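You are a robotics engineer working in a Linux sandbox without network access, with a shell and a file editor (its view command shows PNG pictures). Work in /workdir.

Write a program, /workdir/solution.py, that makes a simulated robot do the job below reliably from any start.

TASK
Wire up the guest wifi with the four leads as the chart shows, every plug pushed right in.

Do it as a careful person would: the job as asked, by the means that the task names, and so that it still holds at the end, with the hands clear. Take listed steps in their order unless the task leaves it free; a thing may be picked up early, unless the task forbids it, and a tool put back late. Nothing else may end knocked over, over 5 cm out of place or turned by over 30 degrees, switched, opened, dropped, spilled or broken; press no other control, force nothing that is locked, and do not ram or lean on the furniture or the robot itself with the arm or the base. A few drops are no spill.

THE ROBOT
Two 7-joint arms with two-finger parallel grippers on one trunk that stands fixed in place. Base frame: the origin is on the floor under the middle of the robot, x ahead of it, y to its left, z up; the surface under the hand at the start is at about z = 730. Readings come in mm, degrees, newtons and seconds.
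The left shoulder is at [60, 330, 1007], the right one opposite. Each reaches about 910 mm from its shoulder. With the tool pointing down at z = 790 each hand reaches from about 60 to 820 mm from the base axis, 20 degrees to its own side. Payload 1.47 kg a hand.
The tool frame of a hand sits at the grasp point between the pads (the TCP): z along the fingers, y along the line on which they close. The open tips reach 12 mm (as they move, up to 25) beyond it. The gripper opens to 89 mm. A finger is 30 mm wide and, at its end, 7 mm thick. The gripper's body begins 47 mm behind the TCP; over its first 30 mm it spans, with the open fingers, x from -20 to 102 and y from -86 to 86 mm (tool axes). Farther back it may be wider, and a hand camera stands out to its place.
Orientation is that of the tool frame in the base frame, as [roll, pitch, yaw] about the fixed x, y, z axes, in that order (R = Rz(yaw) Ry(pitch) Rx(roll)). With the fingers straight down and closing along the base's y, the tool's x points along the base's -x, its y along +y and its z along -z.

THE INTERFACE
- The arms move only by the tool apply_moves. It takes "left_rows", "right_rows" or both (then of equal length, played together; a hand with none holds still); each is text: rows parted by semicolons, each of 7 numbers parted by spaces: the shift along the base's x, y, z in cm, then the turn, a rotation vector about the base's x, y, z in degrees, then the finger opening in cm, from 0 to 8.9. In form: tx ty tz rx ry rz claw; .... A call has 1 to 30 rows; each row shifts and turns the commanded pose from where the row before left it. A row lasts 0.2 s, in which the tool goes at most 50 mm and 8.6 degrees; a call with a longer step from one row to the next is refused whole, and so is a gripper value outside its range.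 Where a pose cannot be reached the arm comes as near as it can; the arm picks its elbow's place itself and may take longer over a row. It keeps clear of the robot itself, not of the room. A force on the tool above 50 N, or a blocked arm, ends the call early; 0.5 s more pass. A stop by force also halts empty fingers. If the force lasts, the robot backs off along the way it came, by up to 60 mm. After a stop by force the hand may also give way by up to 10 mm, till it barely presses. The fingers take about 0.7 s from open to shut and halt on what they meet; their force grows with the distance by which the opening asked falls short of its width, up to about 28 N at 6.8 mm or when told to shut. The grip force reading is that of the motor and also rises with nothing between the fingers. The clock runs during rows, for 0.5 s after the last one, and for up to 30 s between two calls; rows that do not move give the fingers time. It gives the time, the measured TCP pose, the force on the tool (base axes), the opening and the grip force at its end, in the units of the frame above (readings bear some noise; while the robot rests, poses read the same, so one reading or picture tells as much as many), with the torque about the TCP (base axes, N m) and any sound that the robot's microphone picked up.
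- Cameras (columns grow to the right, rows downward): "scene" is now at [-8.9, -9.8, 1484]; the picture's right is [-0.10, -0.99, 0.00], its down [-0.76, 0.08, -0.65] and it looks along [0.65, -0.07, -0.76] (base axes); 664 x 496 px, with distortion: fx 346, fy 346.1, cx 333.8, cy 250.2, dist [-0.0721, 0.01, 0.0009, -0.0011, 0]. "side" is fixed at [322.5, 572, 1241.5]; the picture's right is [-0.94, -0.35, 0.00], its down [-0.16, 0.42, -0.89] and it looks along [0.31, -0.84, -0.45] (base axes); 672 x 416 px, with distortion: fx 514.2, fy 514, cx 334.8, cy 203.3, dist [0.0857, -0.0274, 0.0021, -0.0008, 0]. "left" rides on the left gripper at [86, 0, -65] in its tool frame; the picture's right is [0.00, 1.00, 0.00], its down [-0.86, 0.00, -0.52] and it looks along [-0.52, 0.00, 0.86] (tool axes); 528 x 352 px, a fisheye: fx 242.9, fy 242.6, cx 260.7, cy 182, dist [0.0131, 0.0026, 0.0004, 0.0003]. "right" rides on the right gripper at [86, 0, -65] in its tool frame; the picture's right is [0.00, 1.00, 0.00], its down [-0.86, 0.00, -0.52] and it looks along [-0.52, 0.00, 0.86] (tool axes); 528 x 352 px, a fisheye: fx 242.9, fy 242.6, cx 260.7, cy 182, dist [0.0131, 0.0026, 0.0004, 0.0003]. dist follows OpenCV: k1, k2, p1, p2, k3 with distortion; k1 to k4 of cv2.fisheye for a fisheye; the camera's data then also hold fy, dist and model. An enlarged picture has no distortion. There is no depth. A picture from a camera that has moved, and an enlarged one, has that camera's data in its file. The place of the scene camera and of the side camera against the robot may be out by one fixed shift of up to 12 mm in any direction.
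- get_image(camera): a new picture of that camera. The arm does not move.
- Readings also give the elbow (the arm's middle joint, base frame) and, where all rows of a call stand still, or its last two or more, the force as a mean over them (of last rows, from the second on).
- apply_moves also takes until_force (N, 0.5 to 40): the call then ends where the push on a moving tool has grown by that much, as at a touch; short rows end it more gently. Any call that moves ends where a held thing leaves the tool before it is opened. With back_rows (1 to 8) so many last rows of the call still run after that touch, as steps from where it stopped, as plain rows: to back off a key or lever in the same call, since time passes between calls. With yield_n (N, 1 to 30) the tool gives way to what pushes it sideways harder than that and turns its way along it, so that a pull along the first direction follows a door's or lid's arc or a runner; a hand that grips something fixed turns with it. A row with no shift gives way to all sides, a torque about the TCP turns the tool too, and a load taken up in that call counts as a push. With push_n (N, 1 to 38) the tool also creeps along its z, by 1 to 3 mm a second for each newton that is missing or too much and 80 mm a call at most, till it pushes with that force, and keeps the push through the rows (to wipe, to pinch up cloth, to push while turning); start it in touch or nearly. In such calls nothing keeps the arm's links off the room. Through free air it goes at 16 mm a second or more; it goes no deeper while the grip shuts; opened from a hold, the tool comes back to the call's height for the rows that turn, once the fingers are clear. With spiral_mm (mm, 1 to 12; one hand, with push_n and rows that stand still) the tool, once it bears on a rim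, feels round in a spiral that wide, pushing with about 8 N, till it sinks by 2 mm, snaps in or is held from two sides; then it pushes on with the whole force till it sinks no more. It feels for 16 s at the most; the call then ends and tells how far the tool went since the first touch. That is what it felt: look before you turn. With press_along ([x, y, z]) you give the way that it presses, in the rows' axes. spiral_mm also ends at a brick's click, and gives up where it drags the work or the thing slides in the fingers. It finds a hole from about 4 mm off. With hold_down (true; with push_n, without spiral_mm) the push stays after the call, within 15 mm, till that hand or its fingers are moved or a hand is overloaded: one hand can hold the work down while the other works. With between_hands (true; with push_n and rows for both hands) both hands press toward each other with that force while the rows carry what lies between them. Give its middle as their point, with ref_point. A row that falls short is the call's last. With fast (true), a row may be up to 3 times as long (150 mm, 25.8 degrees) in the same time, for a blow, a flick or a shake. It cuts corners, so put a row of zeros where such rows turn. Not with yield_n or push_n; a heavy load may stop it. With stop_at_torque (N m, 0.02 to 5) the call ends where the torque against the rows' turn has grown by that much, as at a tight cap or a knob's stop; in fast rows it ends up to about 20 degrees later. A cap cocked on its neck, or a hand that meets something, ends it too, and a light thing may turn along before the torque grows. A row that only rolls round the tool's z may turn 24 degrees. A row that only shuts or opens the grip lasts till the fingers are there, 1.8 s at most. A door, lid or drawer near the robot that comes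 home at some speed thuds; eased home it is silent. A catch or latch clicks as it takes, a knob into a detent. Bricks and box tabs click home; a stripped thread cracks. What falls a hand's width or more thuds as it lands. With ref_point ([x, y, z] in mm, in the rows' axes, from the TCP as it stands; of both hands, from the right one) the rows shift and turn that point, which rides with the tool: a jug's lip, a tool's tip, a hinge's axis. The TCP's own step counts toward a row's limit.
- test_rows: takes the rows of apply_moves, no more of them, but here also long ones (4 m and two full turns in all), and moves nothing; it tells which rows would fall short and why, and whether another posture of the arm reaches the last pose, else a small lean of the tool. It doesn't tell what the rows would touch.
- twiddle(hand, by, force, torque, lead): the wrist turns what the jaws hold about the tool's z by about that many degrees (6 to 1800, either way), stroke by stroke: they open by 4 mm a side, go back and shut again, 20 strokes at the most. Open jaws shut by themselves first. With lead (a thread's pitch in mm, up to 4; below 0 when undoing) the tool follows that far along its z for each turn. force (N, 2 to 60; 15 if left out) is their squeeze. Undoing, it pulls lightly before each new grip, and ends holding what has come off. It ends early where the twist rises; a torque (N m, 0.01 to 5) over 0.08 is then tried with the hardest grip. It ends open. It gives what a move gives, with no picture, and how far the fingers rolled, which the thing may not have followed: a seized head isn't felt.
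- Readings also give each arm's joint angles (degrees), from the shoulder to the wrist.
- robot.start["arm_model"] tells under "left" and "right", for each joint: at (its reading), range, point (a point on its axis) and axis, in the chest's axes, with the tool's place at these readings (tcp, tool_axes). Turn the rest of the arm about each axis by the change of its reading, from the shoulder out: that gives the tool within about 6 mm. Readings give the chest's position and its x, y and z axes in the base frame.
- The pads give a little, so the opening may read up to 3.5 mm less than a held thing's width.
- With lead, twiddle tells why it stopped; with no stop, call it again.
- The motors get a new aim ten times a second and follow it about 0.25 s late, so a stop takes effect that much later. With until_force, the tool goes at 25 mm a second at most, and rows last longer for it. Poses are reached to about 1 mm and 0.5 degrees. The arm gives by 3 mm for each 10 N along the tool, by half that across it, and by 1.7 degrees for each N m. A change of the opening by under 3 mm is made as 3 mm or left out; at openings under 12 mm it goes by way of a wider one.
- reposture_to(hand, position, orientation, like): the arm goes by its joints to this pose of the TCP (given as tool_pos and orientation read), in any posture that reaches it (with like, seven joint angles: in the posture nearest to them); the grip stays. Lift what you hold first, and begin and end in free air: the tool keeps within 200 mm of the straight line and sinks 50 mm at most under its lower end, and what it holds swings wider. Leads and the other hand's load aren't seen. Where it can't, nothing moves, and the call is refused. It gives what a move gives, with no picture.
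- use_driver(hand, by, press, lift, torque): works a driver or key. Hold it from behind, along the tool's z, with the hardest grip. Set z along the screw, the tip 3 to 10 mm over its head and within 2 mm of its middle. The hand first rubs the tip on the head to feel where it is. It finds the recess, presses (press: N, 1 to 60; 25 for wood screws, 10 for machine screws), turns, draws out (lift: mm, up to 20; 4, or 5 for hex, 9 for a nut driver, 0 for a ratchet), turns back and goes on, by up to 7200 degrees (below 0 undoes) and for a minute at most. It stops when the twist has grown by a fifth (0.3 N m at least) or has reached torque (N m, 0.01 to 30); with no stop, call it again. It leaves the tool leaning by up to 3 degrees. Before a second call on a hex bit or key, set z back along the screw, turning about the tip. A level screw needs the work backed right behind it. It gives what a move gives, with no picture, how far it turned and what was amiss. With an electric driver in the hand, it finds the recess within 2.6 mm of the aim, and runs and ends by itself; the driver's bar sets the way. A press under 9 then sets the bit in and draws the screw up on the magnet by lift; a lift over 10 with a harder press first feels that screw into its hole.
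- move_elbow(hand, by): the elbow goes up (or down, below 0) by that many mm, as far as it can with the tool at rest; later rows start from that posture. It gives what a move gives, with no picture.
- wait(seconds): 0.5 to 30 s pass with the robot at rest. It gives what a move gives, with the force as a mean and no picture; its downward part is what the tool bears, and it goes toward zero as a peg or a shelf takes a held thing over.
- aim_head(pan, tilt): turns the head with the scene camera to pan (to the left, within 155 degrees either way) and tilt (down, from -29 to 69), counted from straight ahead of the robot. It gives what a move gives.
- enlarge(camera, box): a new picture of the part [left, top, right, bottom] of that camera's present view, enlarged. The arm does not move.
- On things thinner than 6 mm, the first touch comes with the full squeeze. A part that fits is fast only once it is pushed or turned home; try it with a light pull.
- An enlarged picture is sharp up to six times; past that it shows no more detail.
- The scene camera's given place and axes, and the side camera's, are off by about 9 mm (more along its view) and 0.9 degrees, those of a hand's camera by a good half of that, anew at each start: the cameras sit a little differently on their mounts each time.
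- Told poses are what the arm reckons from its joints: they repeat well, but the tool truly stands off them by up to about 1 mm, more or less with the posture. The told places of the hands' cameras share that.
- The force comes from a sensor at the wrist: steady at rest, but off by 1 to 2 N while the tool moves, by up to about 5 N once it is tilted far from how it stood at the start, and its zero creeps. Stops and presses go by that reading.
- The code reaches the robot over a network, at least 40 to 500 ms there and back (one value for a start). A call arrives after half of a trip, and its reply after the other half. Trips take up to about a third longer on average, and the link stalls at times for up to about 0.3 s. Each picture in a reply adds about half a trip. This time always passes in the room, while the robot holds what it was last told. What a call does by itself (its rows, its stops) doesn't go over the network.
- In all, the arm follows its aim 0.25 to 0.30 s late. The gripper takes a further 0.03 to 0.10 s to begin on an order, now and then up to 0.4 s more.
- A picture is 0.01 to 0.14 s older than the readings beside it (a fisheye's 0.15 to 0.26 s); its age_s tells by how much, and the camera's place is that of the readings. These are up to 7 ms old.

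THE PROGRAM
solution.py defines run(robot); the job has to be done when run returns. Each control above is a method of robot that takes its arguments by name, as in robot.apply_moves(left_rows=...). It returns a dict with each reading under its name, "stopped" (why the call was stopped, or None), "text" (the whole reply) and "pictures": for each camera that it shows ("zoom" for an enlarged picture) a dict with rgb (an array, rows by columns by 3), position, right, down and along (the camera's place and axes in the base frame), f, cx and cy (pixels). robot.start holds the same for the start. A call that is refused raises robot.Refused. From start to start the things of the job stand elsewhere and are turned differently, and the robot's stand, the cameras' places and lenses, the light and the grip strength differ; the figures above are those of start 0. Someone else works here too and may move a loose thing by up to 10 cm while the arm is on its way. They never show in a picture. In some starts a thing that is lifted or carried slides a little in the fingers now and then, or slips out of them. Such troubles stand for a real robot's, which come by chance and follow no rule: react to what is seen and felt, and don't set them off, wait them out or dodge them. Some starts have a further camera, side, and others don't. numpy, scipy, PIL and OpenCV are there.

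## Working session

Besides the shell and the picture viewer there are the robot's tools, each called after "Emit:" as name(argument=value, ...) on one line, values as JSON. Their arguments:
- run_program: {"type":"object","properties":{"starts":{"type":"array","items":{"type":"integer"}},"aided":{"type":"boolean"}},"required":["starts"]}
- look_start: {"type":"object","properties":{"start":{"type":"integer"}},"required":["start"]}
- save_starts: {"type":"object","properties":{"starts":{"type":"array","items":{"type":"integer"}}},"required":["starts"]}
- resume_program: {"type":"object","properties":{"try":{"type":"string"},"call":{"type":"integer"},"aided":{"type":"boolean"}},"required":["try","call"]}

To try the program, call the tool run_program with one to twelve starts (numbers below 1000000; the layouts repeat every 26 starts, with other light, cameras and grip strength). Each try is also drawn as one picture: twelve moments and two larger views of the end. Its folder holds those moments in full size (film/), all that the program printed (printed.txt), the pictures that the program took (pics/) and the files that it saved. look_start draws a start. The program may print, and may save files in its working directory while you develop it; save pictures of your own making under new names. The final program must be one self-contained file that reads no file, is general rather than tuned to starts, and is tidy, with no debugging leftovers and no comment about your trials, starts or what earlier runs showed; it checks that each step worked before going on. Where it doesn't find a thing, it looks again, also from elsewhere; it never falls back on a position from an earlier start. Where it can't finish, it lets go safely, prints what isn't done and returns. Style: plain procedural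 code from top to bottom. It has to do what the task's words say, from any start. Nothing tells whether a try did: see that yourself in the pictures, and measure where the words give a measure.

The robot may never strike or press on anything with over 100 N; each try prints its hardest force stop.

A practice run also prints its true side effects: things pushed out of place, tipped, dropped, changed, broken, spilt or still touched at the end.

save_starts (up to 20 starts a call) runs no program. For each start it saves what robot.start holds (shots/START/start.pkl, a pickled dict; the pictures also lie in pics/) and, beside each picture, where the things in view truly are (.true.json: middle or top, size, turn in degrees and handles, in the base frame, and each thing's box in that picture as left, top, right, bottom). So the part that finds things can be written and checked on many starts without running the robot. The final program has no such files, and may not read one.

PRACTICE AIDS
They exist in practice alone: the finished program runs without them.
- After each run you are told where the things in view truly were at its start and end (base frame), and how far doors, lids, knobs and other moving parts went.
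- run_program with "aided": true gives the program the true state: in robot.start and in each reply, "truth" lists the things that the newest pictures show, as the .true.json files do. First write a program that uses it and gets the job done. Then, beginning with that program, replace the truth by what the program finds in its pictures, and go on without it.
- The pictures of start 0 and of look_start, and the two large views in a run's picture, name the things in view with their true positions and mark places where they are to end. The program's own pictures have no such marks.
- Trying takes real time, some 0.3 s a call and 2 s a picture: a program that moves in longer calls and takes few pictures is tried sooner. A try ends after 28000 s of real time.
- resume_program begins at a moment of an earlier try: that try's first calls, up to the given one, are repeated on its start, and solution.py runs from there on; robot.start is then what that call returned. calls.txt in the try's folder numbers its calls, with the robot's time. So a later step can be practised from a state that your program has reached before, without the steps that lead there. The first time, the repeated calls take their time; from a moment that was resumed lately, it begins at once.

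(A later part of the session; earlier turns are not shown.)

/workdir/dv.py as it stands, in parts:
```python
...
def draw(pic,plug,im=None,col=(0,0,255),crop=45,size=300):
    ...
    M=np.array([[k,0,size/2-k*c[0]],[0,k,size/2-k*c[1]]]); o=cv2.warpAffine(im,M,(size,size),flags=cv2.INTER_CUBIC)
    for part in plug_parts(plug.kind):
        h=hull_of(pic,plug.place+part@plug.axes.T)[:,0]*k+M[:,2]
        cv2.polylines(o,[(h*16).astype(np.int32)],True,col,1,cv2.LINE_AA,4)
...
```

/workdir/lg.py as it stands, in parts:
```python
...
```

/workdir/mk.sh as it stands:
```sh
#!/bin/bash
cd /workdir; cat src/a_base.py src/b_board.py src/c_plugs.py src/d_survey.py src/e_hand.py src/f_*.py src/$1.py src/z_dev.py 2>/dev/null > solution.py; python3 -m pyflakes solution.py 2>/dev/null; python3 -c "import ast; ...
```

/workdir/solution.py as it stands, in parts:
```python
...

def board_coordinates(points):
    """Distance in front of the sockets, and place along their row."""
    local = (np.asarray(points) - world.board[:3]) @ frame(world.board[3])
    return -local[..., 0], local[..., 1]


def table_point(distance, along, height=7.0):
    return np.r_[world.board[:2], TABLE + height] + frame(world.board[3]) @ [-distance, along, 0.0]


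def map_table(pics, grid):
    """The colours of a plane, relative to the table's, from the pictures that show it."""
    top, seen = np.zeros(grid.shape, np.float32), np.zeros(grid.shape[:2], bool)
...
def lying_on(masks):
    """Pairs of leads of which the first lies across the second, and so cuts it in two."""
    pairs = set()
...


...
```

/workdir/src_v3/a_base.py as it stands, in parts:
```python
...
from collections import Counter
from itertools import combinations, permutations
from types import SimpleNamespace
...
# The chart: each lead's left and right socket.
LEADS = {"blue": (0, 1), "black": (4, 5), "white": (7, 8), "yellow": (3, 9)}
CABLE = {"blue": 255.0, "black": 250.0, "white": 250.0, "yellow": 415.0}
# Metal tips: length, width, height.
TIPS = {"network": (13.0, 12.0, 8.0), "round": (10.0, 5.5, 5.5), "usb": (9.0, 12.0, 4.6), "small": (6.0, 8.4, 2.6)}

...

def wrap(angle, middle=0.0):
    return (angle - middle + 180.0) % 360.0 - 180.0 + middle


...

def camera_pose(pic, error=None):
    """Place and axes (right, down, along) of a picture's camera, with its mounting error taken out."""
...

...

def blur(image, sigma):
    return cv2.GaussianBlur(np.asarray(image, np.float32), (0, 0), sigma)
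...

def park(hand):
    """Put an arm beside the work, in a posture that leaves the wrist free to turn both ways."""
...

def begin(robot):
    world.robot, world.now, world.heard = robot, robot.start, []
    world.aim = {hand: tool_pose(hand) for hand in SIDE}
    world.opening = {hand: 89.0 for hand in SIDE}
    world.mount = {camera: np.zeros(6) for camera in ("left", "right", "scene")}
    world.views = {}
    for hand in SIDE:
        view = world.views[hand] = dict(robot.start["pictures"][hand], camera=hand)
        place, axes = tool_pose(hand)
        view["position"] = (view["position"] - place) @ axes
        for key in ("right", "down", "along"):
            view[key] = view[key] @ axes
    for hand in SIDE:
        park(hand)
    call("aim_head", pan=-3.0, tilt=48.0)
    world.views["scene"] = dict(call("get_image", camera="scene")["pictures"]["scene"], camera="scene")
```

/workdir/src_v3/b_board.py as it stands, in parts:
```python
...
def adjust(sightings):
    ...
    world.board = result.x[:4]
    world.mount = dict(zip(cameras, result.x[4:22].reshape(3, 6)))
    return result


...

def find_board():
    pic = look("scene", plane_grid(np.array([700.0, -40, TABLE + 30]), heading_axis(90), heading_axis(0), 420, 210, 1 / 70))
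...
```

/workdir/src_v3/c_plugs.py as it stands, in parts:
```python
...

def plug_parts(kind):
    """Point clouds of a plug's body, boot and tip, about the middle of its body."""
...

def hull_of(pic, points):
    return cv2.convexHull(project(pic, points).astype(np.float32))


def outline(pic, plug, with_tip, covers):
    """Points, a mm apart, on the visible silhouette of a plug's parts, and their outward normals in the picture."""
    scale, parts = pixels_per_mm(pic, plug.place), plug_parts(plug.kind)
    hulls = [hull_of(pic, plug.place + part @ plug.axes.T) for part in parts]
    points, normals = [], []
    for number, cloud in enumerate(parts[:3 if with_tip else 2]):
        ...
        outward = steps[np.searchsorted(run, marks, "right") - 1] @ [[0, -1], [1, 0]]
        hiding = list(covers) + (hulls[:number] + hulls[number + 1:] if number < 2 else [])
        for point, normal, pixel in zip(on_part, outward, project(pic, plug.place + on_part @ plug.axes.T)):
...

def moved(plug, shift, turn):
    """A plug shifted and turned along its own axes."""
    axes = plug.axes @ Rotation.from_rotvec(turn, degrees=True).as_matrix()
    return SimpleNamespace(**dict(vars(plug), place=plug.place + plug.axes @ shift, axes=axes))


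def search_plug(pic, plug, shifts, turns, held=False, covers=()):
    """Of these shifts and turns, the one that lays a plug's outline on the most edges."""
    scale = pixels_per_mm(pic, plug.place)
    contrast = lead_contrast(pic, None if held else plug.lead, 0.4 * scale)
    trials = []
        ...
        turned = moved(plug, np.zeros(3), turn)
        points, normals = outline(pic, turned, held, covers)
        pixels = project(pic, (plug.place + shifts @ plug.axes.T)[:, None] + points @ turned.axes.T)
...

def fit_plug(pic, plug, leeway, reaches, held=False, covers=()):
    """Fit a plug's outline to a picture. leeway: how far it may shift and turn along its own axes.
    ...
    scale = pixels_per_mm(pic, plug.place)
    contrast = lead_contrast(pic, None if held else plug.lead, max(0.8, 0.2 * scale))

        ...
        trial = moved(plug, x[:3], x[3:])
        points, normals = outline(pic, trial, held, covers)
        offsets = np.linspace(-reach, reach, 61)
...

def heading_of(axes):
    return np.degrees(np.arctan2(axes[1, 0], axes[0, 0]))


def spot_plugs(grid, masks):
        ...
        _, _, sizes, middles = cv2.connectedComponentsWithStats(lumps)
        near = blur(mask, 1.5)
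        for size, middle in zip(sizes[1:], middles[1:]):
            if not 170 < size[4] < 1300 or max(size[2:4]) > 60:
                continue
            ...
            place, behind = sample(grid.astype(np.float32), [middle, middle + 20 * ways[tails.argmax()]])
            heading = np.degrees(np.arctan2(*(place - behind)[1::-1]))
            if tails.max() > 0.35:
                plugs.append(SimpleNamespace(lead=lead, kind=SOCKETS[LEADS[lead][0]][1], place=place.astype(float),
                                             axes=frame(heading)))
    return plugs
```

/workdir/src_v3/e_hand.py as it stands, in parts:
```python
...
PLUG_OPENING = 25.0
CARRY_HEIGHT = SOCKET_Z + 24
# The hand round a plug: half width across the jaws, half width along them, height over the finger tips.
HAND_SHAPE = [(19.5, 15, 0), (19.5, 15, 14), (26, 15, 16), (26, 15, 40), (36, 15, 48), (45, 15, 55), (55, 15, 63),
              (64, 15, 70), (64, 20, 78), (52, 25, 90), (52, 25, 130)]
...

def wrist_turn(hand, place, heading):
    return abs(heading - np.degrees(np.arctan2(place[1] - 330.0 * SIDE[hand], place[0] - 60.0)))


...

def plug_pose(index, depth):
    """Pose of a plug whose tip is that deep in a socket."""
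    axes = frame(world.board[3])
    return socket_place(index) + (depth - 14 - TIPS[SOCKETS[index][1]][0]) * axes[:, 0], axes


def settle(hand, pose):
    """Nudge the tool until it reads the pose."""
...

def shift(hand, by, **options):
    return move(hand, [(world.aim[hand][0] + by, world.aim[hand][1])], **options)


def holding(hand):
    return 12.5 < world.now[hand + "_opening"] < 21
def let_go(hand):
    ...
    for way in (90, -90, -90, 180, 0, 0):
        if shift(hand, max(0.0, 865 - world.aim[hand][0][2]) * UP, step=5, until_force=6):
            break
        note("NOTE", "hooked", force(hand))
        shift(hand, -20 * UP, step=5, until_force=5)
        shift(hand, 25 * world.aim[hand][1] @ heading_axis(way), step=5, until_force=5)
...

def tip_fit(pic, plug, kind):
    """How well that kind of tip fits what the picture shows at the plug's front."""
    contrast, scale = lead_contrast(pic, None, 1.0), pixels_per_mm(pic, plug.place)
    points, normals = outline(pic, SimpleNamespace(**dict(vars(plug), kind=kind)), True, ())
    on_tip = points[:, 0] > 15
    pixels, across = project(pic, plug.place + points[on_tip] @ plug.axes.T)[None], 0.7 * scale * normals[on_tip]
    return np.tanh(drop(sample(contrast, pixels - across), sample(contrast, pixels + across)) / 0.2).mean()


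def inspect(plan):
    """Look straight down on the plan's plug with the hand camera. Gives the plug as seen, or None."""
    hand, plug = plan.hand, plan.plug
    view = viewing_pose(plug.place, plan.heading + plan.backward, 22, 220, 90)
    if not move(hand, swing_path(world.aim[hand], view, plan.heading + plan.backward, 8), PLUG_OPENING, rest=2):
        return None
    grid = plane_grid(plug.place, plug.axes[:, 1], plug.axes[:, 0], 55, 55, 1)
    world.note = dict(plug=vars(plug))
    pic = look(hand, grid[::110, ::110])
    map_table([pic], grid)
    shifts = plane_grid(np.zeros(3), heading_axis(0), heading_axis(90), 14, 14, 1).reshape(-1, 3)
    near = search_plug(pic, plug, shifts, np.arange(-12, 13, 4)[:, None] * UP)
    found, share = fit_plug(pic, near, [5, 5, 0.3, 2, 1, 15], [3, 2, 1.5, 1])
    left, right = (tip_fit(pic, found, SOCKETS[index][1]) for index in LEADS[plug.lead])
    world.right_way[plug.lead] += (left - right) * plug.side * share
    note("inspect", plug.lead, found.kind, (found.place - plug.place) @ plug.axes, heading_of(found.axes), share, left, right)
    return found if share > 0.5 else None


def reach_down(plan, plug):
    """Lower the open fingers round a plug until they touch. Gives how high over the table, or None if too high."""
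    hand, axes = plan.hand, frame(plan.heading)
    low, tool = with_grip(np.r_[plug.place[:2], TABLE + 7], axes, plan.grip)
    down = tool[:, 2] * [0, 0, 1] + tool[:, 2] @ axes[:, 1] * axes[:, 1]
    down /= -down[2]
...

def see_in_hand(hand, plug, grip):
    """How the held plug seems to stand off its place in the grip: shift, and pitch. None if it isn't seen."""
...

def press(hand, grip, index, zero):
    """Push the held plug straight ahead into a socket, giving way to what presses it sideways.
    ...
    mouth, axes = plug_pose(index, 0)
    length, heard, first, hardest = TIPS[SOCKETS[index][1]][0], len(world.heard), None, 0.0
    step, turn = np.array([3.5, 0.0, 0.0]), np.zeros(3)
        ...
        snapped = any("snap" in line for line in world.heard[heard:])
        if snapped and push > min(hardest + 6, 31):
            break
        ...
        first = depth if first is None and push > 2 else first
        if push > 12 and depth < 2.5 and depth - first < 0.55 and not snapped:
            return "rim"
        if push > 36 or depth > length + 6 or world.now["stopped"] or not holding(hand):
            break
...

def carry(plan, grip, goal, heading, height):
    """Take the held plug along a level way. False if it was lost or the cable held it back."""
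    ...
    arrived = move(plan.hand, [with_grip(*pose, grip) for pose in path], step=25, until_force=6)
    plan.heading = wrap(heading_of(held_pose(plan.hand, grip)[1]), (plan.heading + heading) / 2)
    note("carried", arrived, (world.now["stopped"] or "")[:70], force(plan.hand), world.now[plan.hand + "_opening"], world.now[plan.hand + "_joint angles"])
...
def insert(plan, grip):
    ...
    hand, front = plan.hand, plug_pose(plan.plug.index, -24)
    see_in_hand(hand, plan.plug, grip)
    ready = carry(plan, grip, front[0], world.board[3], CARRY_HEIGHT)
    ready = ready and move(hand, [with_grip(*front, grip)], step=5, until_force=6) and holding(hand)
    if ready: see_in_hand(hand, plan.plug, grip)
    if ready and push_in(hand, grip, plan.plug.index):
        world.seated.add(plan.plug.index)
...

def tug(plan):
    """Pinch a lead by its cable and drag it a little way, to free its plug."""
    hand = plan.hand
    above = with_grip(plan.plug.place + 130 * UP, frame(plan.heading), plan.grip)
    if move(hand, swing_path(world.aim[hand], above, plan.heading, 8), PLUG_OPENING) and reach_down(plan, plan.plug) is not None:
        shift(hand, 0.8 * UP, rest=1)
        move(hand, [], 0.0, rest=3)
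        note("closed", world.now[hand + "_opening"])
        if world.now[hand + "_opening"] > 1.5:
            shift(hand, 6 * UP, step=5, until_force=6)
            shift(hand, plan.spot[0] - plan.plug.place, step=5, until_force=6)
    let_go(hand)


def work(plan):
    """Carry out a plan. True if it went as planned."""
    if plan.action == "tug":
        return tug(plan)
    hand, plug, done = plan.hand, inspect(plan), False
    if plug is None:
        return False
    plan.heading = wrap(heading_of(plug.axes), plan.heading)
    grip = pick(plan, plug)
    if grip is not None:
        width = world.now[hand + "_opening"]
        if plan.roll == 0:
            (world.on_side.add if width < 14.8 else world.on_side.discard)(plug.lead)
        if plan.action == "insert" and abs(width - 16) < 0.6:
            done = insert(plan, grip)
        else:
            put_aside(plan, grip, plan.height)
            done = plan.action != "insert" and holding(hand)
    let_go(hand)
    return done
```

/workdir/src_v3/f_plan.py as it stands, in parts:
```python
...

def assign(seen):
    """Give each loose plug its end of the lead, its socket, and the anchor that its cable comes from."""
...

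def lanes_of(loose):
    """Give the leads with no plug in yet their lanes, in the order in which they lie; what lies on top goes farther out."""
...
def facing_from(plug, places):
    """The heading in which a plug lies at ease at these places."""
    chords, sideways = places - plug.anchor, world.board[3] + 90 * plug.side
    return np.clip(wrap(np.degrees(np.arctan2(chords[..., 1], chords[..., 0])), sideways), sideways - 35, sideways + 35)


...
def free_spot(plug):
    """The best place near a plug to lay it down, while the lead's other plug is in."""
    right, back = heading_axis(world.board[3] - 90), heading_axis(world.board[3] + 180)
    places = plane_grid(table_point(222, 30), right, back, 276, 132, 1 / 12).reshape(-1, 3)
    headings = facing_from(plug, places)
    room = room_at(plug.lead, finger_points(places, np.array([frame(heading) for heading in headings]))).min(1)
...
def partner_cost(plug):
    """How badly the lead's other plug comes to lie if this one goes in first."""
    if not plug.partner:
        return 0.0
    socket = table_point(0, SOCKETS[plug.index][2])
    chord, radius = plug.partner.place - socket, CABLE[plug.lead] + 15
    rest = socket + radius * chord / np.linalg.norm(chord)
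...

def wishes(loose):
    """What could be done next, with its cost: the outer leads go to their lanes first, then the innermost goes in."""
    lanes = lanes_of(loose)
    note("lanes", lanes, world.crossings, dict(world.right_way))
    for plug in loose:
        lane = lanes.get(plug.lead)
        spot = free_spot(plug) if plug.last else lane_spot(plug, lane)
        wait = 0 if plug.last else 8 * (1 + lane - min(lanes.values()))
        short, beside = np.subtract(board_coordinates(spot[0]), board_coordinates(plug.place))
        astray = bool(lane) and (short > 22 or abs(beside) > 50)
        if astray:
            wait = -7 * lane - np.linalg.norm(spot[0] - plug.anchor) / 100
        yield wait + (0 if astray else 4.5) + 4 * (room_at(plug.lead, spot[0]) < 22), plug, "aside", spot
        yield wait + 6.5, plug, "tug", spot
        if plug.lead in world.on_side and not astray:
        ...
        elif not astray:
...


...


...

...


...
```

```bash
cd /workdir && python3 - <<'E'
import re
def sub(path, old, new, count=1):
    s=open(path).read(); assert old in s, (path, old[:60]); open(path,'w').write(s.replace(old,new,count))

# ---- base
sub('src/a_base.py','from itertools import combinations, permutations','from itertools import combinations, permutations, product')
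sub('src/a_base.py','''LEADS = {"blue": (0, 1), "black": (4, 5), "white": (7, 8), "yellow": (3, 9)}
''','''LEADS = {"blue": (0, 1), "black": (4, 5), "white": (7, 8), "yellow": (3, 9)}
WIRING = {index: lead for lead, sockets in LEADS.items() for index in sockets}
# Cable lengths from boot to boot.
''')
sub('src/a_base.py','''def camera_pose(''','''def board_coordinates(points):
    """Distance in front of the sockets, and place along their row."""
    local = (np.asarray(points) - world.board[:3]) @ frame(world.board[3])
    return -local[..., 0], local[..., 1]


def table_point(distance, along):
    """The middle of a plug that lies on the table at these board coordinates."""
    return np.r_[world.board[:2], TABLE + 7] + frame(world.board[3]) @ [-distance, along, 0.0]


def camera_pose(''')
sub('src/a_base.py','''def wrap(''','''def heading_of(way):
    return np.degrees(np.arctan2(way[..., 1], way[..., 0]))


def wrap(''')
sub('src/a_base.py','''def blur(''','''def table_grid(distance, along, half_width, half_depth, scale):
    """Points over the table, laid out as seen from above with the board at the top."""
    right, back = heading_axis(world.board[3] - 90), heading_axis(world.board[3] + 180)
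    return plane_grid(table_point(distance, along), right, back, half_width, half_depth, scale)


def blur(''')
sub('src/a_base.py','''def park(hand):''','''def shift(hand, by, **options):
    return move(hand, [(world.aim[hand][0] + by, world.aim[hand][1])], **options)


def park(hand):''')
s=open('src/a_base.py').read()
s=s[:s.index('def begin(robot):')]+'''def begin(robot):
    world.robot, world.now = robot, robot.start
    world.aim = {hand: tool_pose(hand) for hand in SIDE}
    world.opening = {hand: 89.0 for hand in SIDE}
    world.mount = {camera: np.zeros(6) for camera in ("left", "right", "scene")}
    world.miss = {hand: np.zeros(2) for hand in SIDE}    # where each hand felt the sockets, against where it saw them
    world.heard = []                                     # sounds since the sockets were last checked
    world.seated = set()                                 # sockets whose plugs are in
    world.on_side = set()                                # leads whose plugs lie on their sides
    world.right_way = Counter()                          # evidence that a lead's left plug fits its left socket
    world.tries = Counter()                              # extra cost of what has been tried before
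    world.views = {}
    for hand in SIDE:
        view = world.views[hand] = dict(robot.start["pictures"][hand], camera=hand)
        place, axes = tool_pose(hand)
        view["position"] = (view["position"] - place) @ axes
        for key in ("right", "down", "along"):
            view[key] = view[key] @ axes
'''
open('src/a_base.py','w').write(s)

# ---- board
sub('src/b_board.py','''    world.mount = dict(zip(cameras, result.x[4:22].reshape(3, 6)))
    return result
''','''    world.mount = dict(zip(cameras, result.x[4:22].reshape(3, 6)))
    note("adjust", round(result.cost, 1), len(result.fun))
''')
s=open('src/b_board.py').read()
s=s[:s.index('def find_board():')]+'''def spot_board():
    """Find the boxes with the head camera, turning the head if need be. Gives the picture with its sockets, or None."""
    for pan in (-3.0, -3.0, 15.0, -21.0):
        call("aim_head", pan=pan, tilt=48.0)
        world.views["scene"] = dict(call("get_image", camera="scene")["pictures"]["scene"], camera="scene")
        middle = 710 * heading_axis(pan) + SOCKET_Z * UP
        pic = look("scene", plane_grid(middle, heading_axis(pan + 90), heading_axis(pan), 420, 210, 1 / 70))
        world.board, score = match_board(pic, [*middle, 0], [140, 200, 0, 24], [10, 10, 1, 3])
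        if score > 0.75:
            pic = look("scene", row_points(0, 280))
            world.board, score = match_board(pic, world.board, [8, 8, 0, 2], [4, 4, 1, 1])
            found = see_sockets(pic, world.board, 6)
            note("spot", score, len(found))
            if len(found) >= 6:
                return pic, found
    return None


def sight_with_hand(hand, sightings):
    """Add four close views of the sockets on a hand's side. False if too few of them showed any."""
    side, good = SIDE[hand], 0
    for along, swing, tilt, distance, slope in ((130, 0, 60, 190, 42), (170, 25, 50, 150, 48), (30, -30, 45, 150, 52),
                                                (110, 0, 35, 140, 58), (80, 15, 50, 170, 48), (150, -15, 45, 160, 52)):
        target = world.board[:3] + side * along * heading_axis(world.board[3] + 90)
        move(hand, [viewing_pose(target, world.board[3] + side * swing, tilt, distance, slope)], rest=2)
        pic = look(hand, row_points(side * along, 80 if good else 120))
        pose = world.board if good else match_board(pic, world.board, [36, 36, 12, 3], [6, 6, 6, 3])[0]
        found = see_sockets(pic, pose, 10)
        if len(found) >= 2:
            sightings.append((pic, found))
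            adjust(sightings)
            good += 1
        if good == 4:
            break
    park(hand)
    return good >= 2


def find_board():
    """Find where the sockets are, and how the cameras sit on their mounts. False if the sockets aren't seen."""
    sightings = [spot_board()]
    if sightings[0] is None or not all(sight_with_hand(hand, sightings) for hand in SIDE):
        return False
    sightings = [(pic, see_sockets(pic, world.board, 3)) for pic, _ in sightings]
    adjust([sighting for sighting in sightings if sighting[1]])
    note("board", np.round(world.board, 2), {k: np.round(v, 1).tolist() for k, v in world.mount.items()})
    return True
'''
open('src/b_board.py','w').write(s)

# ---- plugs
p='src/c_plugs.py'
sub(p,'def outline(pic, plug, with_tip, covers):','def outline(pic, plug, with_tip=False):')
sub(p,'''    hulls = [hull_of(pic, plug.place + part @ plug.axes.T) for part in parts]
''','''    hulls = [cv2.convexHull(project(pic, plug.place + part @ plug.axes.T).astype(np.float32)) for part in parts]
''')
sub(p,'''def hull_of(pic, points):
    return cv2.convexHull(project(pic, points).astype(np.float32))


''','')
sub(p,'hiding = list(covers) + (hulls[:number] + hulls[number + 1:] if number < 2 else [])','hiding = hulls[:number] + hulls[number + 1:] if number < 2 else []')
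sub(p,'def search_plug(pic, plug, shifts, turns, held=False, covers=()):','def search_plug(pic, plug, shifts, turns):')
sub(p,'lead_contrast(pic, None if held else plug.lead, 0.4 * scale)','lead_contrast(pic, plug.lead, 0.4 * scale)')
sub(p,'outline(pic, turned, held, covers)','outline(pic, turned)')
sub(p,'def fit_plug(pic, plug, leeway, reaches, held=False, covers=()):','def fit_plug(pic, plug, leeway, reaches):')
sub(p,'lead_contrast(pic, None if held else plug.lead, max(0.8, 0.2 * scale))','lead_contrast(pic, plug.lead, max(0.8, 0.2 * scale))')
sub(p,'outline(pic, trial, held, covers)','outline(pic, trial)')
sub(p,'''def heading_of(axes):
    return np.degrees(np.arctan2(axes[1, 0], axes[0, 0]))
''','''def tip_fit(pic, plug, kind):
    """How well that kind of tip fits what the picture shows at the plug's front."""
    contrast, scale = lead_contrast(pic, None, 1.0), pixels_per_mm(pic, plug.place)
    points, normals = outline(pic, changed(plug, kind=kind), with_tip=True)
    on_tip = points[:, 0] > 15
    pixels, across = project(pic, plug.place + points[on_tip] @ plug.axes.T)[None], 0.7 * scale * normals[on_tip]
    return np.tanh(drop(sample(contrast, pixels - across), sample(contrast, pixels + across)) / 0.2).mean()
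''')
sub(p,'''def moved(plug, shift, turn):
    """A plug shifted and turned along its own axes."""
    axes = plug.axes @ Rotation.from_rotvec(turn, degrees=True).as_matrix()
    return SimpleNamespace(**dict(vars(plug), place=plug.place + plug.axes @ shift, axes=axes))
''','''def changed(plug, **values):
    return SimpleNamespace(**dict(vars(plug), **values))


def moved(plug, by, turn):
    """A plug shifted and turned along its own axes."""
    axes = plug.axes @ Rotation.from_rotvec(turn, degrees=True).as_matrix()
    return changed(plug, place=plug.place + plug.axes @ by, axes=axes)
''')
sub(p,'''        near = blur(mask, 1.5)
''','''        near = blur(mask, 1.5)
        near[[0, -1]] = near[:, [0, -1]] = 0
''')
sub(p,'''            heading = np.degrees(np.arctan2(*(place - behind)[1::-1]))
''','')
sub(p,'axes=frame(heading)))','axes=frame(heading_of(place - behind))))')
sub(p,'''def plug_parts(kind):''','''def plug_pose(index, depth):
    """Pose of a plug whose tip is that deep in a socket."""
    axes = frame(world.board[3])
    return socket_place(index) + (depth - 14 - tip_length(index)) * axes[:, 0], axes


def plug_parts(kind):''')
sub(p,'''def plug_pose(index, depth):''','''def tip_length(index):
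    return TIPS[SOCKETS[index][1]][0]


def plug_pose(index, depth):''')
E
cat > src/d_survey.py <<'E'


# ---------------------------------------------------------------- looking over the table

def map_table(pics, grid):
    """The colours of a plane, relative to the table's, from the pictures that show it. Notes the table's colour."""
    top, seen = np.zeros(grid.shape, np.float32), np.zeros(grid.shape[:2], bool)
    for pic in pics:
        pixels = project(pic, grid)
        inside = in_picture(pic, pixels)
        colours = sample(pic["rgb"].astype(np.float32), pixels)[inside]
        green = colours[colours[:, 1] > np.maximum(colours[:, 0], colours[:, 2]) * 1.03]
        pic["mat"] = np.median(green if len(green) > 0.15 * len(colours) else colours, axis=0)
        top[inside & ~seen] = (colours / pic["mat"])[~seen[inside]]
        seen |= inside
    top[~seen] = 1.0
    return blur(top, 0.7)


def pieces_of(mask):
    """The pixels of each longer piece of a mask."""
    count, labels, sizes, _ = cv2.connectedComponentsWithStats(mask.astype(np.uint8))
    return [np.argwhere(labels == label) for label in range(1, count) if max(sizes[label, 2:4]) > 24 and sizes[label, 4] > 80]


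def lying_on(masks):
    """Pairs of leads of which the first lies across the second, and so cuts it in two."""
    pairs = set()
    for lower, mask in masks.items():
        for one, other in combinations([piece for piece in pieces_of(mask) if len(piece) > 150], 2):
            gaps, nearest = cKDTree(one).query(other)
            if gaps.min() < 45:
                line = np.linspace(one[nearest[gaps.argmin()]], other[gaps.argmin()], 20).round().astype(int)
                pairs |= {(upper, lower) for upper in masks if upper != lower and masks[upper][tuple(line.T)].mean() > 0.2}
    return pairs


def read_table(grid, by_hand):
    """The leads' masks and the lying plugs, from pictures of the table's two halves by the head or by the hands."""
    pics, plugs = [], []
    for hand, along in (("right", -160), ("left", 200)):
        if by_hand:
            move(hand, [viewing_pose(table_point(200, along), world.board[3], 20, 400, 75)], rest=2)
        pics.append(look(hand if by_hand else "scene", table_grid(200, along, 220, 210, 1 / 10)))
        if by_hand:
            park(hand)
    masks = lead_masks(map_table(pics, grid))
    for plug in spot_plugs(grid, masks):
        pic = min(pics, key=lambda pic: abs(project(pic, plug.place)[0] / pic["rgb"].shape[1] - 0.5))
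        plug, share = fit_plug(pic, plug, [5, 5, 0.3, 2, 1, 15], [5, 3, 2, 2])
        if share > 0.35:
            plugs.append(changed(plug, share=share))
    return masks, plugs


def survey():
    """The loose plugs, and where each lead lies. If the head misses a plug, the hands look for it too."""
    grid = table_grid(215, 20, 350, 197, 1)
    masks, plugs = read_table(grid, by_hand=False)
    world.cables = {lead: np.array([grid[row, column, :2] for piece in pieces_of(mask) for row, column in piece]).reshape(-1, 2)
                    for lead, mask in masks.items()}
    world.crossings = lying_on(masks)
    count = Counter([plug.lead for plug in plugs] + [WIRING[index] for index in world.seated])
    if any(count[lead] < 2 for lead in LEADS):
        note("NOTE", "handsurvey", dict(count))
        for plug in read_table(grid, by_hand=True)[1]:
            if all(other.lead != plug.lead or np.linalg.norm(other.place - plug.place) > 25 for other in plugs):
                plugs.append(plug)
    return plugs


def plug_gaps():
    """The sockets that the head camera shows with their plugs, and how far each plug stands out of its socket."""
    grid, gaps = table_grid(10, 0, 280, 90, 1 / 5), {}
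    pic = look("scene", grid)
    map_table([pic], grid[-14:])
    for index, lead in WIRING.items():
        home, axes = plug_pose(index, tip_length(index))
        plug = SimpleNamespace(lead=lead, kind=SOCKETS[index][1], place=home, axes=axes)
        plug = search_plug(pic, plug, np.arange(-tip_length(index), 2.1)[:, None] * heading_axis(0), [np.zeros(3)])
        plug, share = fit_plug(pic, plug, [3, 0.7, 0.1, 0.5, 0.5, 1], [2, 1.5])
        if share > 0.27:
            plug, _ = fit_plug(pic, changed(plug, lead=None), [3, 0.7, 0.1, 0.5, 0.5, 1], [2, 1.5])
            gaps[index] = (home - plug.place) @ axes[:, 0]
        note("gap", index, index in world.seated, share, gaps.get(index))
    return gaps
E
python3 - <<'E'
def sub(path, old, new, count=1):
    s=open(path).read(); assert old in s, (path, old[:60]); open(path,'w').write(s.replace(old,new,count))
def cut(path, a, b, new=''):
    s=open(path).read(); i=s.index(a); j=s.index(b,i) if b else len(s); open(path,'w').write(s[:i]+new+s[j:])
p='/workdir/src/e_hand.py'
cut(p,'def plug_pose(','def settle(')
cut(p,'def shift(','def holding(')
cut(p,'def tip_fit(','def inspect(')
cut(p,'def see_in_hand(','def press(')
sub(p,'''def wrist_turn(hand, place, heading):
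    return abs(heading - np.degrees(np.arctan2(place[1] - 330.0 * SIDE[hand], place[0] - 60.0)))
''','''def reach_cost(reach, tilt):
    return reach + 8 * max(reach - 0.85, 0) + tilt / 20


def wrist_turn(hand, place, heading):
    return abs(heading - heading_of(place - [60.0, 330.0 * SIDE[hand], 0.0]))
''')
sub(p,'''        if shift(hand, max(0.0, 865 - world.aim[hand][0][2]) * UP, step=5, until_force=6):
            break
''','''        shift(hand, max(0.0, 865 - world.aim[hand][0][2]) * UP, step=5, until_force=6)
        if not world.now["stopped"]:
            break
''')
cut(p,'def inspect(','def reach_down(','''def inspect(plan):
    """Look straight down on the plan's plug with the hand camera. Gives the plug as seen, or None."""
    hand, plug = plan.hand, plan.plug
    view = viewing_pose(plug.place, plan.heading + plan.backward, 22, 220, 90)
    if not move(hand, swing_path(world.aim[hand], view, plan.heading + plan.backward, 8), PLUG_OPENING, rest=2):
        return None
    grid = plane_grid(plug.place, plug.axes[:, 1], plug.axes[:, 0], 55, 55, 1)
    world.note = dict(plug=vars(plug))  # dev
    pic = look(hand, grid[::110, ::110])
    map_table([pic], grid)
    shifts = plane_grid(np.zeros(3), heading_axis(0), heading_axis(90), 14, 14, 1).reshape(-1, 3)
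    near = search_plug(pic, plug, shifts, np.arange(-12, 13, 4)[:, None] * UP)
    found, share = fit_plug(pic, near, [5, 5, 0.3, 2, 1, 15], [3, 2, 1.5, 1])
    mask = lead_masks(map_table([pic], plane_grid(found.place, found.axes[:, 0], found.axes[:, 1], 40, 40, 1)))[plug.lead]
    behind, ahead = mask[38:43, 14:25].mean(), mask[38:43, 56:67].mean()
    note("inspect", plug.lead, found.kind, (found.place - plug.place) @ plug.axes, heading_of(found.axes[:, 0]), behind, ahead, share)
    if share < 0.5 or ahead > behind + 0.2:
        return None
    left, right = (tip_fit(pic, found, SOCKETS[index][1]) for index in LEADS[plug.lead])
    world.right_way[plug.lead] += (left - right) * plug.side * share
    return found


''')
sub(p,'def press(hand, grip, index, zero):','def press(hand, grip, index, zero, entered=False):')
sub(p,'length, heard, first, hardest = TIPS[SOCKETS[index][1]][0], len(world.heard), None, 0.0','length, heard, first, hardest = tip_length(index), len(world.heard), None, 0.0')
sub(p,'if push > 12 and depth < 2.5 and depth - first < 0.55 and not snapped:','if push > 12 and depth < 2.5 and depth - first < 0.55 and not (snapped or entered):')
sub(p,'if push > 36 or','if push > 39 or')
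sub(p,'if snapped and push > min(hardest + 6, 31):','if snapped and push > min(hardest + 6, 33):')
sub(p,'heading_of(held_pose(plan.hand, grip)[1])','heading_of(held_pose(plan.hand, grip)[1][:, 0])')
sub(p,'''    see_in_hand(hand, plan.plug, grip)
    ready = carry''','''    ready = carry''')
sub(p,'''    if ready: see_in_hand(hand, plan.plug, grip)
''','')
sub(p,'''def carry(plan''','''def push_home(index, gap):
    """Take hold of a plug that stands in its socket, and press it to its stop. False if the fingers find none."""
    pose = plug_pose(index, tip_length(index) - max(gap, 0.0))
    hand, tilt = min(product(SIDE, INSERT_TILTS),
                     key=lambda way: reach_cost(stretch(way[0], with_grip(*pose, grip_pose(way[1]))), way[1]))
    grip = grip_pose(tilt)
    place, axes = with_grip(*pose, grip)
    found = move(hand, [(place + 110 * UP, axes)], PLUG_OPENING) and move(hand, [(place, axes)], step=5, until_force=6)
    if found:
        move(hand, [], rest=3)
        zero = force(hand)
        move(hand, [], 0.0, rest=3)
        found = holding(hand)
    note("HOME", index, gap, hand, tilt, found, world.now[hand + "_opening"], force(hand))
    if found:
        press(hand, grip, index, zero, entered=True)
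        relax(hand, grip)
    let_go(hand)
    park(hand)
    return found


def carry(plan''')
sub(p,'''CARRY_HEIGHT = SOCKET_Z + 24
''','''CARRY_HEIGHT = SOCKET_Z + 24
INSERT_TILTS = (10, 18, 25)
''')
cut(p,'def tug(plan):',None,'''def tug(plan):
    """Pinch a lead by its cable and draw it a little way, to free its plug."""
    hand = plan.hand
    above = with_grip(plan.plug.place + 130 * UP, frame(plan.heading), plan.grip)
    over = move(hand, swing_path(world.aim[hand], above, plan.heading + plan.backward, 8), PLUG_OPENING)
    if over and reach_down(plan, plan.plug) is not None:
        shift(hand, 0.8 * UP, rest=1)
        move(hand, [], 0.0, rest=3)
        note("closed", world.now[hand + "_opening"])
        if world.now[hand + "_opening"] > 1.5:
            shift(hand, 6 * UP, step=5, until_force=6)
            shift(hand, plan.spot[0] - plan.plug.place, step=5, until_force=6)
    let_go(hand)


def work(plan):
    """Carry out a plan. True if it went as planned."""
    if plan.action == "tug":
        tug(plan)
        return False
    hand, plug, done = plan.hand, inspect(plan), False
    if plug is None:
        return False
    plan.heading = wrap(heading_of(plug.axes[:, 0]), plan.heading)
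    grip = pick(plan, plug)
    if grip is not None:
        width = world.now[hand + "_opening"]
        if plan.roll == 0:
            (world.on_side.add if width < 14.8 else world.on_side.discard)(plug.lead)
        if plan.action == "insert" and abs(width - 16) < 0.6:
            done = insert(plan, grip)
        else:
            put_aside(plan, grip, plan.height)
            done = plan.action != "insert" and holding(hand)
    let_go(hand)
    return done
''')

p='/workdir/src/f_plan.py'
cut(p,'def assign(seen):','def lanes_of(','''def cable_end(lead, start):
    """Stand-in for a plug that isn't seen: the point of its cable that is farthest from start."""
    points = world.cables[lead]
    end = points[np.linalg.norm(points - start[:2], axis=1).argmax()]
    return SimpleNamespace(lead=lead, place=np.r_[end, TABLE + 7], axes=frame(heading_of(end - start[:2])), share=0.0)


def assign(seen):
    """Give each loose plug its end of the lead, its socket, and the anchor that its cable comes from."""
    loose = []
    for lead, sockets in LEADS.items():
        if not len(world.cables[lead]):
            continue
        ends = dict(zip((1, -1), sockets[::1 if world.right_way[lead] > -0.3 else -1]))
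        sides = [side for side in ends if ends[side] not in world.seated]
        fixed = [table_point(38, SOCKETS[index][2]) for index in sockets if index in world.seated]
        own = sorted((plug for plug in seen if plug.lead == lead), key=lambda plug: -plug.share)[:len(sides)]
        while len(own) < len(sides):
            own.append(cable_end(lead, own[0].place if own else fixed[0] if fixed else world.cables[lead].mean(0)))
        own.sort(key=lambda plug: -board_coordinates(plug.place)[1])
        for plug, other, side in zip(own, own[::-1], sides):
            plug.side, plug.index, plug.kind = side, ends[side], SOCKETS[ends[side]][1]
            plug.last, plug.anchor = bool(fixed), fixed[0] if fixed else other.place
        loose += own
    return loose


''')
sub(p,'''    chords, sideways = places - plug.anchor, world.board[3] + 90 * plug.side
    return np.clip(wrap(np.degrees(np.arctan2(chords[..., 1], chords[..., 0])), sideways), sideways - 35, sideways + 35)
''','''    sideways = world.board[3] + 90 * plug.side
    return np.clip(wrap(heading_of(places - plug.anchor), sideways), sideways - 35, sideways + 35)
''')
sub(p,'''    right, back = heading_axis(world.board[3] - 90), heading_axis(world.board[3] + 180)
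    places = plane_grid(table_point(222, 30), right, back, 276, 132, 1 / 12).reshape(-1, 3)
''','''    places = table_grid(222, 30, 276, 132, 1 / 12).reshape(-1, 3)
''')
sub(p,'''    if not plug.partner:
        return 0.0
''','''    if plug.last:
        return 0.0
''')
sub(p,'plug.partner.place - socket','plug.anchor - socket')
cut(p,'def wishes(loose):','def reachable(','''def wishes(loose):
    """What could be done next, with its cost: the outer leads go to their lanes first, then the innermost goes in."""
    lanes = lanes_of(loose)
    note("lanes", lanes, world.crossings, dict(world.right_way))
    for plug in loose:
        lane = lanes.get(plug.lead)
        spot = free_spot(plug) if plug.last else lane_spot(plug, lane)
        wait = 0 if plug.last else 8 * (1 + lane - min(lanes.values()))
        distance, along = board_coordinates(plug.place)
        short, beside = np.subtract(board_coordinates(spot[0]), (distance, along))
        astray = bool(lane) and (short > 22 or abs(beside) > 50)
        if astray:
            wait = -7 * lane - np.linalg.norm(spot[0] - plug.anchor) / 100
        yield wait + 6.5, plug, "tug", spot
        if not plug.share:
            continue
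        if np.hypot(short, beside) > 20 or abs(wrap(heading_of(plug.axes[:, 0]) - spot[1])) > 25:
            yield wait + (0 if astray else 4.5) + 4 * (room_at(plug.lead, spot[0]) < 22), plug, "aside", spot
        if distance < 85:
            out = table_point(100, along)
            yield wait + (1.5 if astray else 3.5), plug, "drag", (out, facing_from(plug, out))
        if plug.lead in world.on_side and not astray:
            yield wait, plug, "tumble", spot
        elif not astray:
            yield wait + partner_cost(plug), plug, "insert", spot


def tug_point(plug):
    """A free stretch of a lead's cable near its plug, in the guise of a plug, and the place to draw it to."""
    points = world.cables[plug.lead]
    distance, along = board_coordinates(np.c_[points, 0 * points[:, 0]])
    span = np.linalg.norm(points - plug.place[:2], axis=1)
    cost = (np.abs(span - 60) / 15 + 9 * (span < 45) + np.clip((26 - room_at(plug.lead, points)) / 3, 0, 9)
            + 9 * under_loops(plug.lead, points) + 20 * (distance < 76) + 20 * (along < -275))
    near = points[np.linalg.norm(points - points[cost.argmin()], axis=1) < 14]
    place, way = np.r_[near.mean(0), TABLE + 7], np.linalg.svd(near - near.mean(0), full_matrices=False)[2][0]
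    way = np.r_[way, 0] * np.sign(way @ (plug.place - place)[:2])
    outward = heading_axis(world.board[3]) * np.clip(distance[cost.argmin()] - 280, -45, 45)
    return changed(plug, place=place, axes=frame(heading_of(way))), (place - 40 * way + outward, heading_of(way))


def grips_for(action, side):
    """Tilt, roll and turn of the hand on a plug. A rolled hand gets near the boxes, but its hold only does for dragging."""
    if action == "insert":
        return product(INSERT_TILTS, [0], [0])
    if action == "tumble":
        return [(0, 25 * side, 0)]
    if action == "drag":
        return product((0, 15), (-12, 12, -20, 20, -27, 27), (0, -180 * side))
    return product((0, 15, 25), [0], (0, -180 * side))


def plans_for(cost, plug, action, spot, loose):
    """The hands and grips with which a wish can be met, each with its cost."""
    cost += world.tries[plug.index, action]
    if action == "tug":
        plug, spot = tug_point(plug)
    heading = wrap(heading_of(plug.axes[:, 0]), world.board[3] + 90 * plug.side)
    place, axes, spot = np.r_[plug.place[:2], TABLE + 7], frame(heading), (spot[0], wrap(spot[1], heading))
    fingers = finger_points(place, axes)
    bodies = [other.place[:2] + ahead * other.axes[:2, 0] for other in loose if other.index != plug.index for ahead in (-10, 0, 10, 20)]
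    cost += 1.5 * (room_at(plug.lead, fingers).min() < 4) + 7 * (distance_to(bodies, fingers).min() < 10)
    cost += 8 * under_loops(plug.lead, place)
    way = np.linspace(place, spot[0], 12)
    crowded = under_loops(plug.lead, way).any() or room_at(plug.lead, way[2:]).min() < 25
    height = TABLE + 7.8 if action == "drag" else CARRY_HEIGHT if crowded else TABLE + 25
    tumble = -70 * plug.side * (action == "tumble")
    goal = plug_pose(plug.index, 14) if action == "insert" else (spot[0], frame(spot[1], 0, tumble))
    for (tilt, roll, backward), hand in product(grips_for(action, plug.side), SIDE):
        grip = grip_pose(tilt, roll, backward, 7.0 if action == "insert" else 2.0)
        poses = with_grip(place, axes, grip), with_grip(*goal, grip)
        reach = max(stretch(hand, pose) for pose in poses)
        turn = max(wrist_turn(hand, place, heading + backward), wrist_turn(hand, spot[0], spot[1] + backward) * (action != "insert"))
        effort = reach_cost(reach, tilt) + max(turn - 140, 0) / 20 + abs(roll) / 20 + abs(backward) / 180
        if reach < 0.97 and turn < 170 and clear_of_boxes(poses[0]):
            yield SimpleNamespace(cost=cost + effort + world.tries[plug.index, hand], hand=hand, plug=plug, action=action,
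                                  heading=heading, tilt=tilt, roll=roll, backward=backward, tumble=tumble, grip=grip,
                                  spot=spot, height=height)


''')
sub(p,'''    if "fall short" in text: note("short", hand, plan.plug.index, plan.action, plan.heading, plan.tilt, len(rows), text[:150])
''','''    if "fall short" in text: note("short", hand, plan.plug.index, plan.action, plan.heading, plan.tilt, len(rows), text[:150])  # dev
''')
cut(p,'def choose(loose):',None,'''def choose(loose):
    """The cheapest plan that the arms can carry out, or None."""
    plans = sorted((plan for wish in wishes(loose) for plan in plans_for(*wish, loose)), key=lambda plan: plan.cost)
    note("costs", " ".join("%d%s:%.1f" % (*k, min(p.cost for p in plans if (p.plug.index, p.action[:3]) == k)) for k in list(dict.fromkeys((p.plug.index, p.action[:3]) for p in plans))[:8]))
    return next((plan for plan in plans[:60] if reachable(plan)), None)
''')
E
cat > src/m_v4.py <<'E'


# ---------------------------------------------------------------- the job

def check_sockets():
    """Press home each plug that doesn't look or sound as if it were right in. Gives the sockets that are in order."""
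    while True:
        gaps = plug_gaps()
        good = {index for index in world.seated if gaps.get(index, 99.0) < 1.8}
        doubtful = (world.seated | set(gaps)) - good
        if not doubtful and any("pop" in line for line in world.heard):
            doubtful = good
        world.heard.clear()
        doubtful = [index for index in doubtful if world.tries[index, "press"] < 3]
        if not doubtful:
            return good
        for index in doubtful:
            world.tries[index, "press"] += 1
            (world.seated.add if push_home(index, gaps.get(index, 0.0)) else world.seated.discard)(index)


def wire_up():
    """Look, choose one step and take it, until all plugs are in. Gives the sockets that are in order."""
    good, idle = set(), 0
    for _ in range(45):
        loose = assign(survey())
        note("SURVEY", _, [(p.index, np.round(board_coordinates(p.place)).astype(int).tolist(), round(heading_of(p.axes[:, 0]))) for p in loose])
        plan = choose(loose)
        idle = 0 if plan else idle + 1
        if plan:
            note("CHOSE", plan.hand, plan.plug.lead, plan.plug.index, plan.action, plan.heading, plan.tilt, plan.roll, plan.backward, np.array(board_coordinates(plan.spot[0])), plan.spot[1])
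            done = work(plan)
            world.tries[plan.plug.index, plan.action] += 1.0 if done else 2.5
            world.tries[plan.plug.index, plan.hand] += 0.0 if done else 0.75
            park(plan.hand)
        good = check_sockets()
        if len(world.seated) == len(WIRING) or idle == 3:
            break
    return good


def run(robot):
    begin(robot)
    good = set()
    try:
        for hand in SIDE:
            park(hand)
        if find_board():
            good = wire_up()
        else:
            print("The sockets were not found.")
    except robot.Refused as refusal:
        print("The robot refused a call:", refusal)
        for hand in SIDE:
            let_go(hand)
        good = world.seated
    missing = ["%s lead in %s" % (lead, SOCKETS[index][0]) for index, lead in WIRING.items() if index not in good]
    print("Not done: " + ", ".join(missing) if missing else "All four leads are plugged in.")
E
./mk.sh m_v4; sed -i 's/for part in plug_parts(plug.kind):/for part in plug_parts(plug.kind):/; s/h=hull_of(pic,plug.place+part@plug.axes.T)/h=cv2.convexHull(project(pic,plug.place+part@plug.axes.T).astype(np.float32))/' dv.py; python3 -m pyflakes solution.py; grep -n "heading_of(" solution.py | cut -c1-150
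```

```text
58:def heading_of(way):
574:                                             axes=frame(heading_of(place - behind))))
711:    return abs(heading - heading_of(place - [60.0, 330.0 * SIDE[hand], 0.0]))
779:    note("inspect", plug.lead, found.kind, (found.place - plug.place) @ plug.axes, heading_of(found.axes[:, 0]), behind, ahead, share)
913:    plan.heading = wrap(heading_of(held_pose(plan.hand, grip)[1][:, 0]), (plan.heading + heading) / 2)
976:    plan.heading = wrap(heading_of(plug.axes[:, 0]), plan.heading)
1029:    return SimpleNamespace(lead=lead, place=np.r_[end, TABLE + 7], axes=frame(heading_of(end - start[:2])), share=0.0)
1070:    return np.clip(wrap(heading_of(places - plug.anchor), sideways), sideways - 35, sideways + 35)
1119:        if np.hypot(short, beside) > 20 or abs(wrap(heading_of(plug.axes[:, 0]) - spot[1])) > 25:
1141:    return changed(plug, place=place, axes=frame(heading_of(way))), (place - 40 * way + outward, heading_of(way))
1160:    heading = wrap(heading_of(plug.axes[:, 0]), world.board[3] + 90 * plug.side)
1228:        note("SURVEY", _, [(p.index, np.round(board_coordinates(p.place)).astype(int).tolist(), round(heading_of(p.axes[:, 0]))) for p in loose])
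python3.13: No module named pyflakes
```

```bash
cd /workdir && cat > t12.py <<'E'
# replay the logged surveys through the present planner
from dv import *
import sys,re,time
for f in ['d_survey','e_hand','f_plan']: exec(open('src/%s.py'%f).read())
def note(*a): pass
reachable=lambda plan: True
move=park=lambda *a,**k: None
for d in runs(sys.argv[1]):
    L=load(d); S=[p for p in L if 'survey' in p['tags'] and p['camera']=='scene']; out=[]
    for a,b in zip(S[::2],S[1::2]):
        world.mount=a['mount']; world.board=a['board']; world.tries=Counter(); world.right_way=Counter(); world.on_side=set()
        world.seated={i for i in WIRING if any(np.linalg.norm(t[1]-plug_pose(i,tip_length(i))[0])<6 for t in tplugs(a['truth']))}
        q=[a,b,a,b]; look=lambda *x: q.pop(0)
        loose=assign(survey()); plan=choose(loose)
        if plan: out.append('%s%d%s%s%s'%(plan.hand[0],plan.plug.index,plan.action[:3],'b' if plan.backward else '','!' if len(q)==0 else ''))
    print(d[-8:],' '.join(out))
E
time python3 t12.py 016
```

```text
6_start0 r0asi r1asi r4asi r5asi r7asi r8dra r7asi r8asi r9ins r3ins r8ins r7ins r5ins r4ins l0ins l0ins
6_start1 l0asi r1asi r5asi l4asi r8asi r7asi l3dra l3dra r9ins l3ins r8ins r7ins r5ins r4ins l0ins l0ins
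6_start2 l4asi r5asi l0asi r1asi r8asi r7asi l3dra r9ins l3ins r8ins r7ins l0ins l0ins r5ins r4ins
6_start4 l1asi l0asi r5asi l4tug l4asi r8asi r7asi r9ins l3ins r8ins r7ins r5ins r4ins l0ins l1ins
6_start5 r1asi r1asi r7asi r8asi r5asi r4asi l3dra r9dra r9ins r3ins r5ins r4ins r8ins r7ins l0ins r0ins
6_start7 l0asi l0asi r5asi l4asi r8asi r7asi r9ins l3ins r8ins r8ins r7ins r5ins r4ins l0ins l0ins
_start10 l0asi r1asi r5asi l4asi r8asi r7asi r9ins r3ins r8ins r7ins r5ins r4ins l0ins l0ins
_start15 l0asi r1asi l4asi r5asi r8asi l7asi r9ins l3ins r8ins r7ins l4ins l5ins l0ins l0ins
_start22 r5asi l4asi l1asi l0asi r8asi r7asi r9dra r9dra r9dra r9dra r9dra r9dra r9dra r9dra r9ins r3ins r8ins r7ins l0ins l0ins r5ins r4ins
_start24 l0asi r1asi r8asi r7asi r5asi r4asi l3dra r9dra r9dra r9dra r9dra r9dra r9dra l3asi l3asi r4ins r9ins r3ins r8ins r7ins l0ins l1ins
real	1m14.429s
user	1m15.773s
sys	0m0.905s
```

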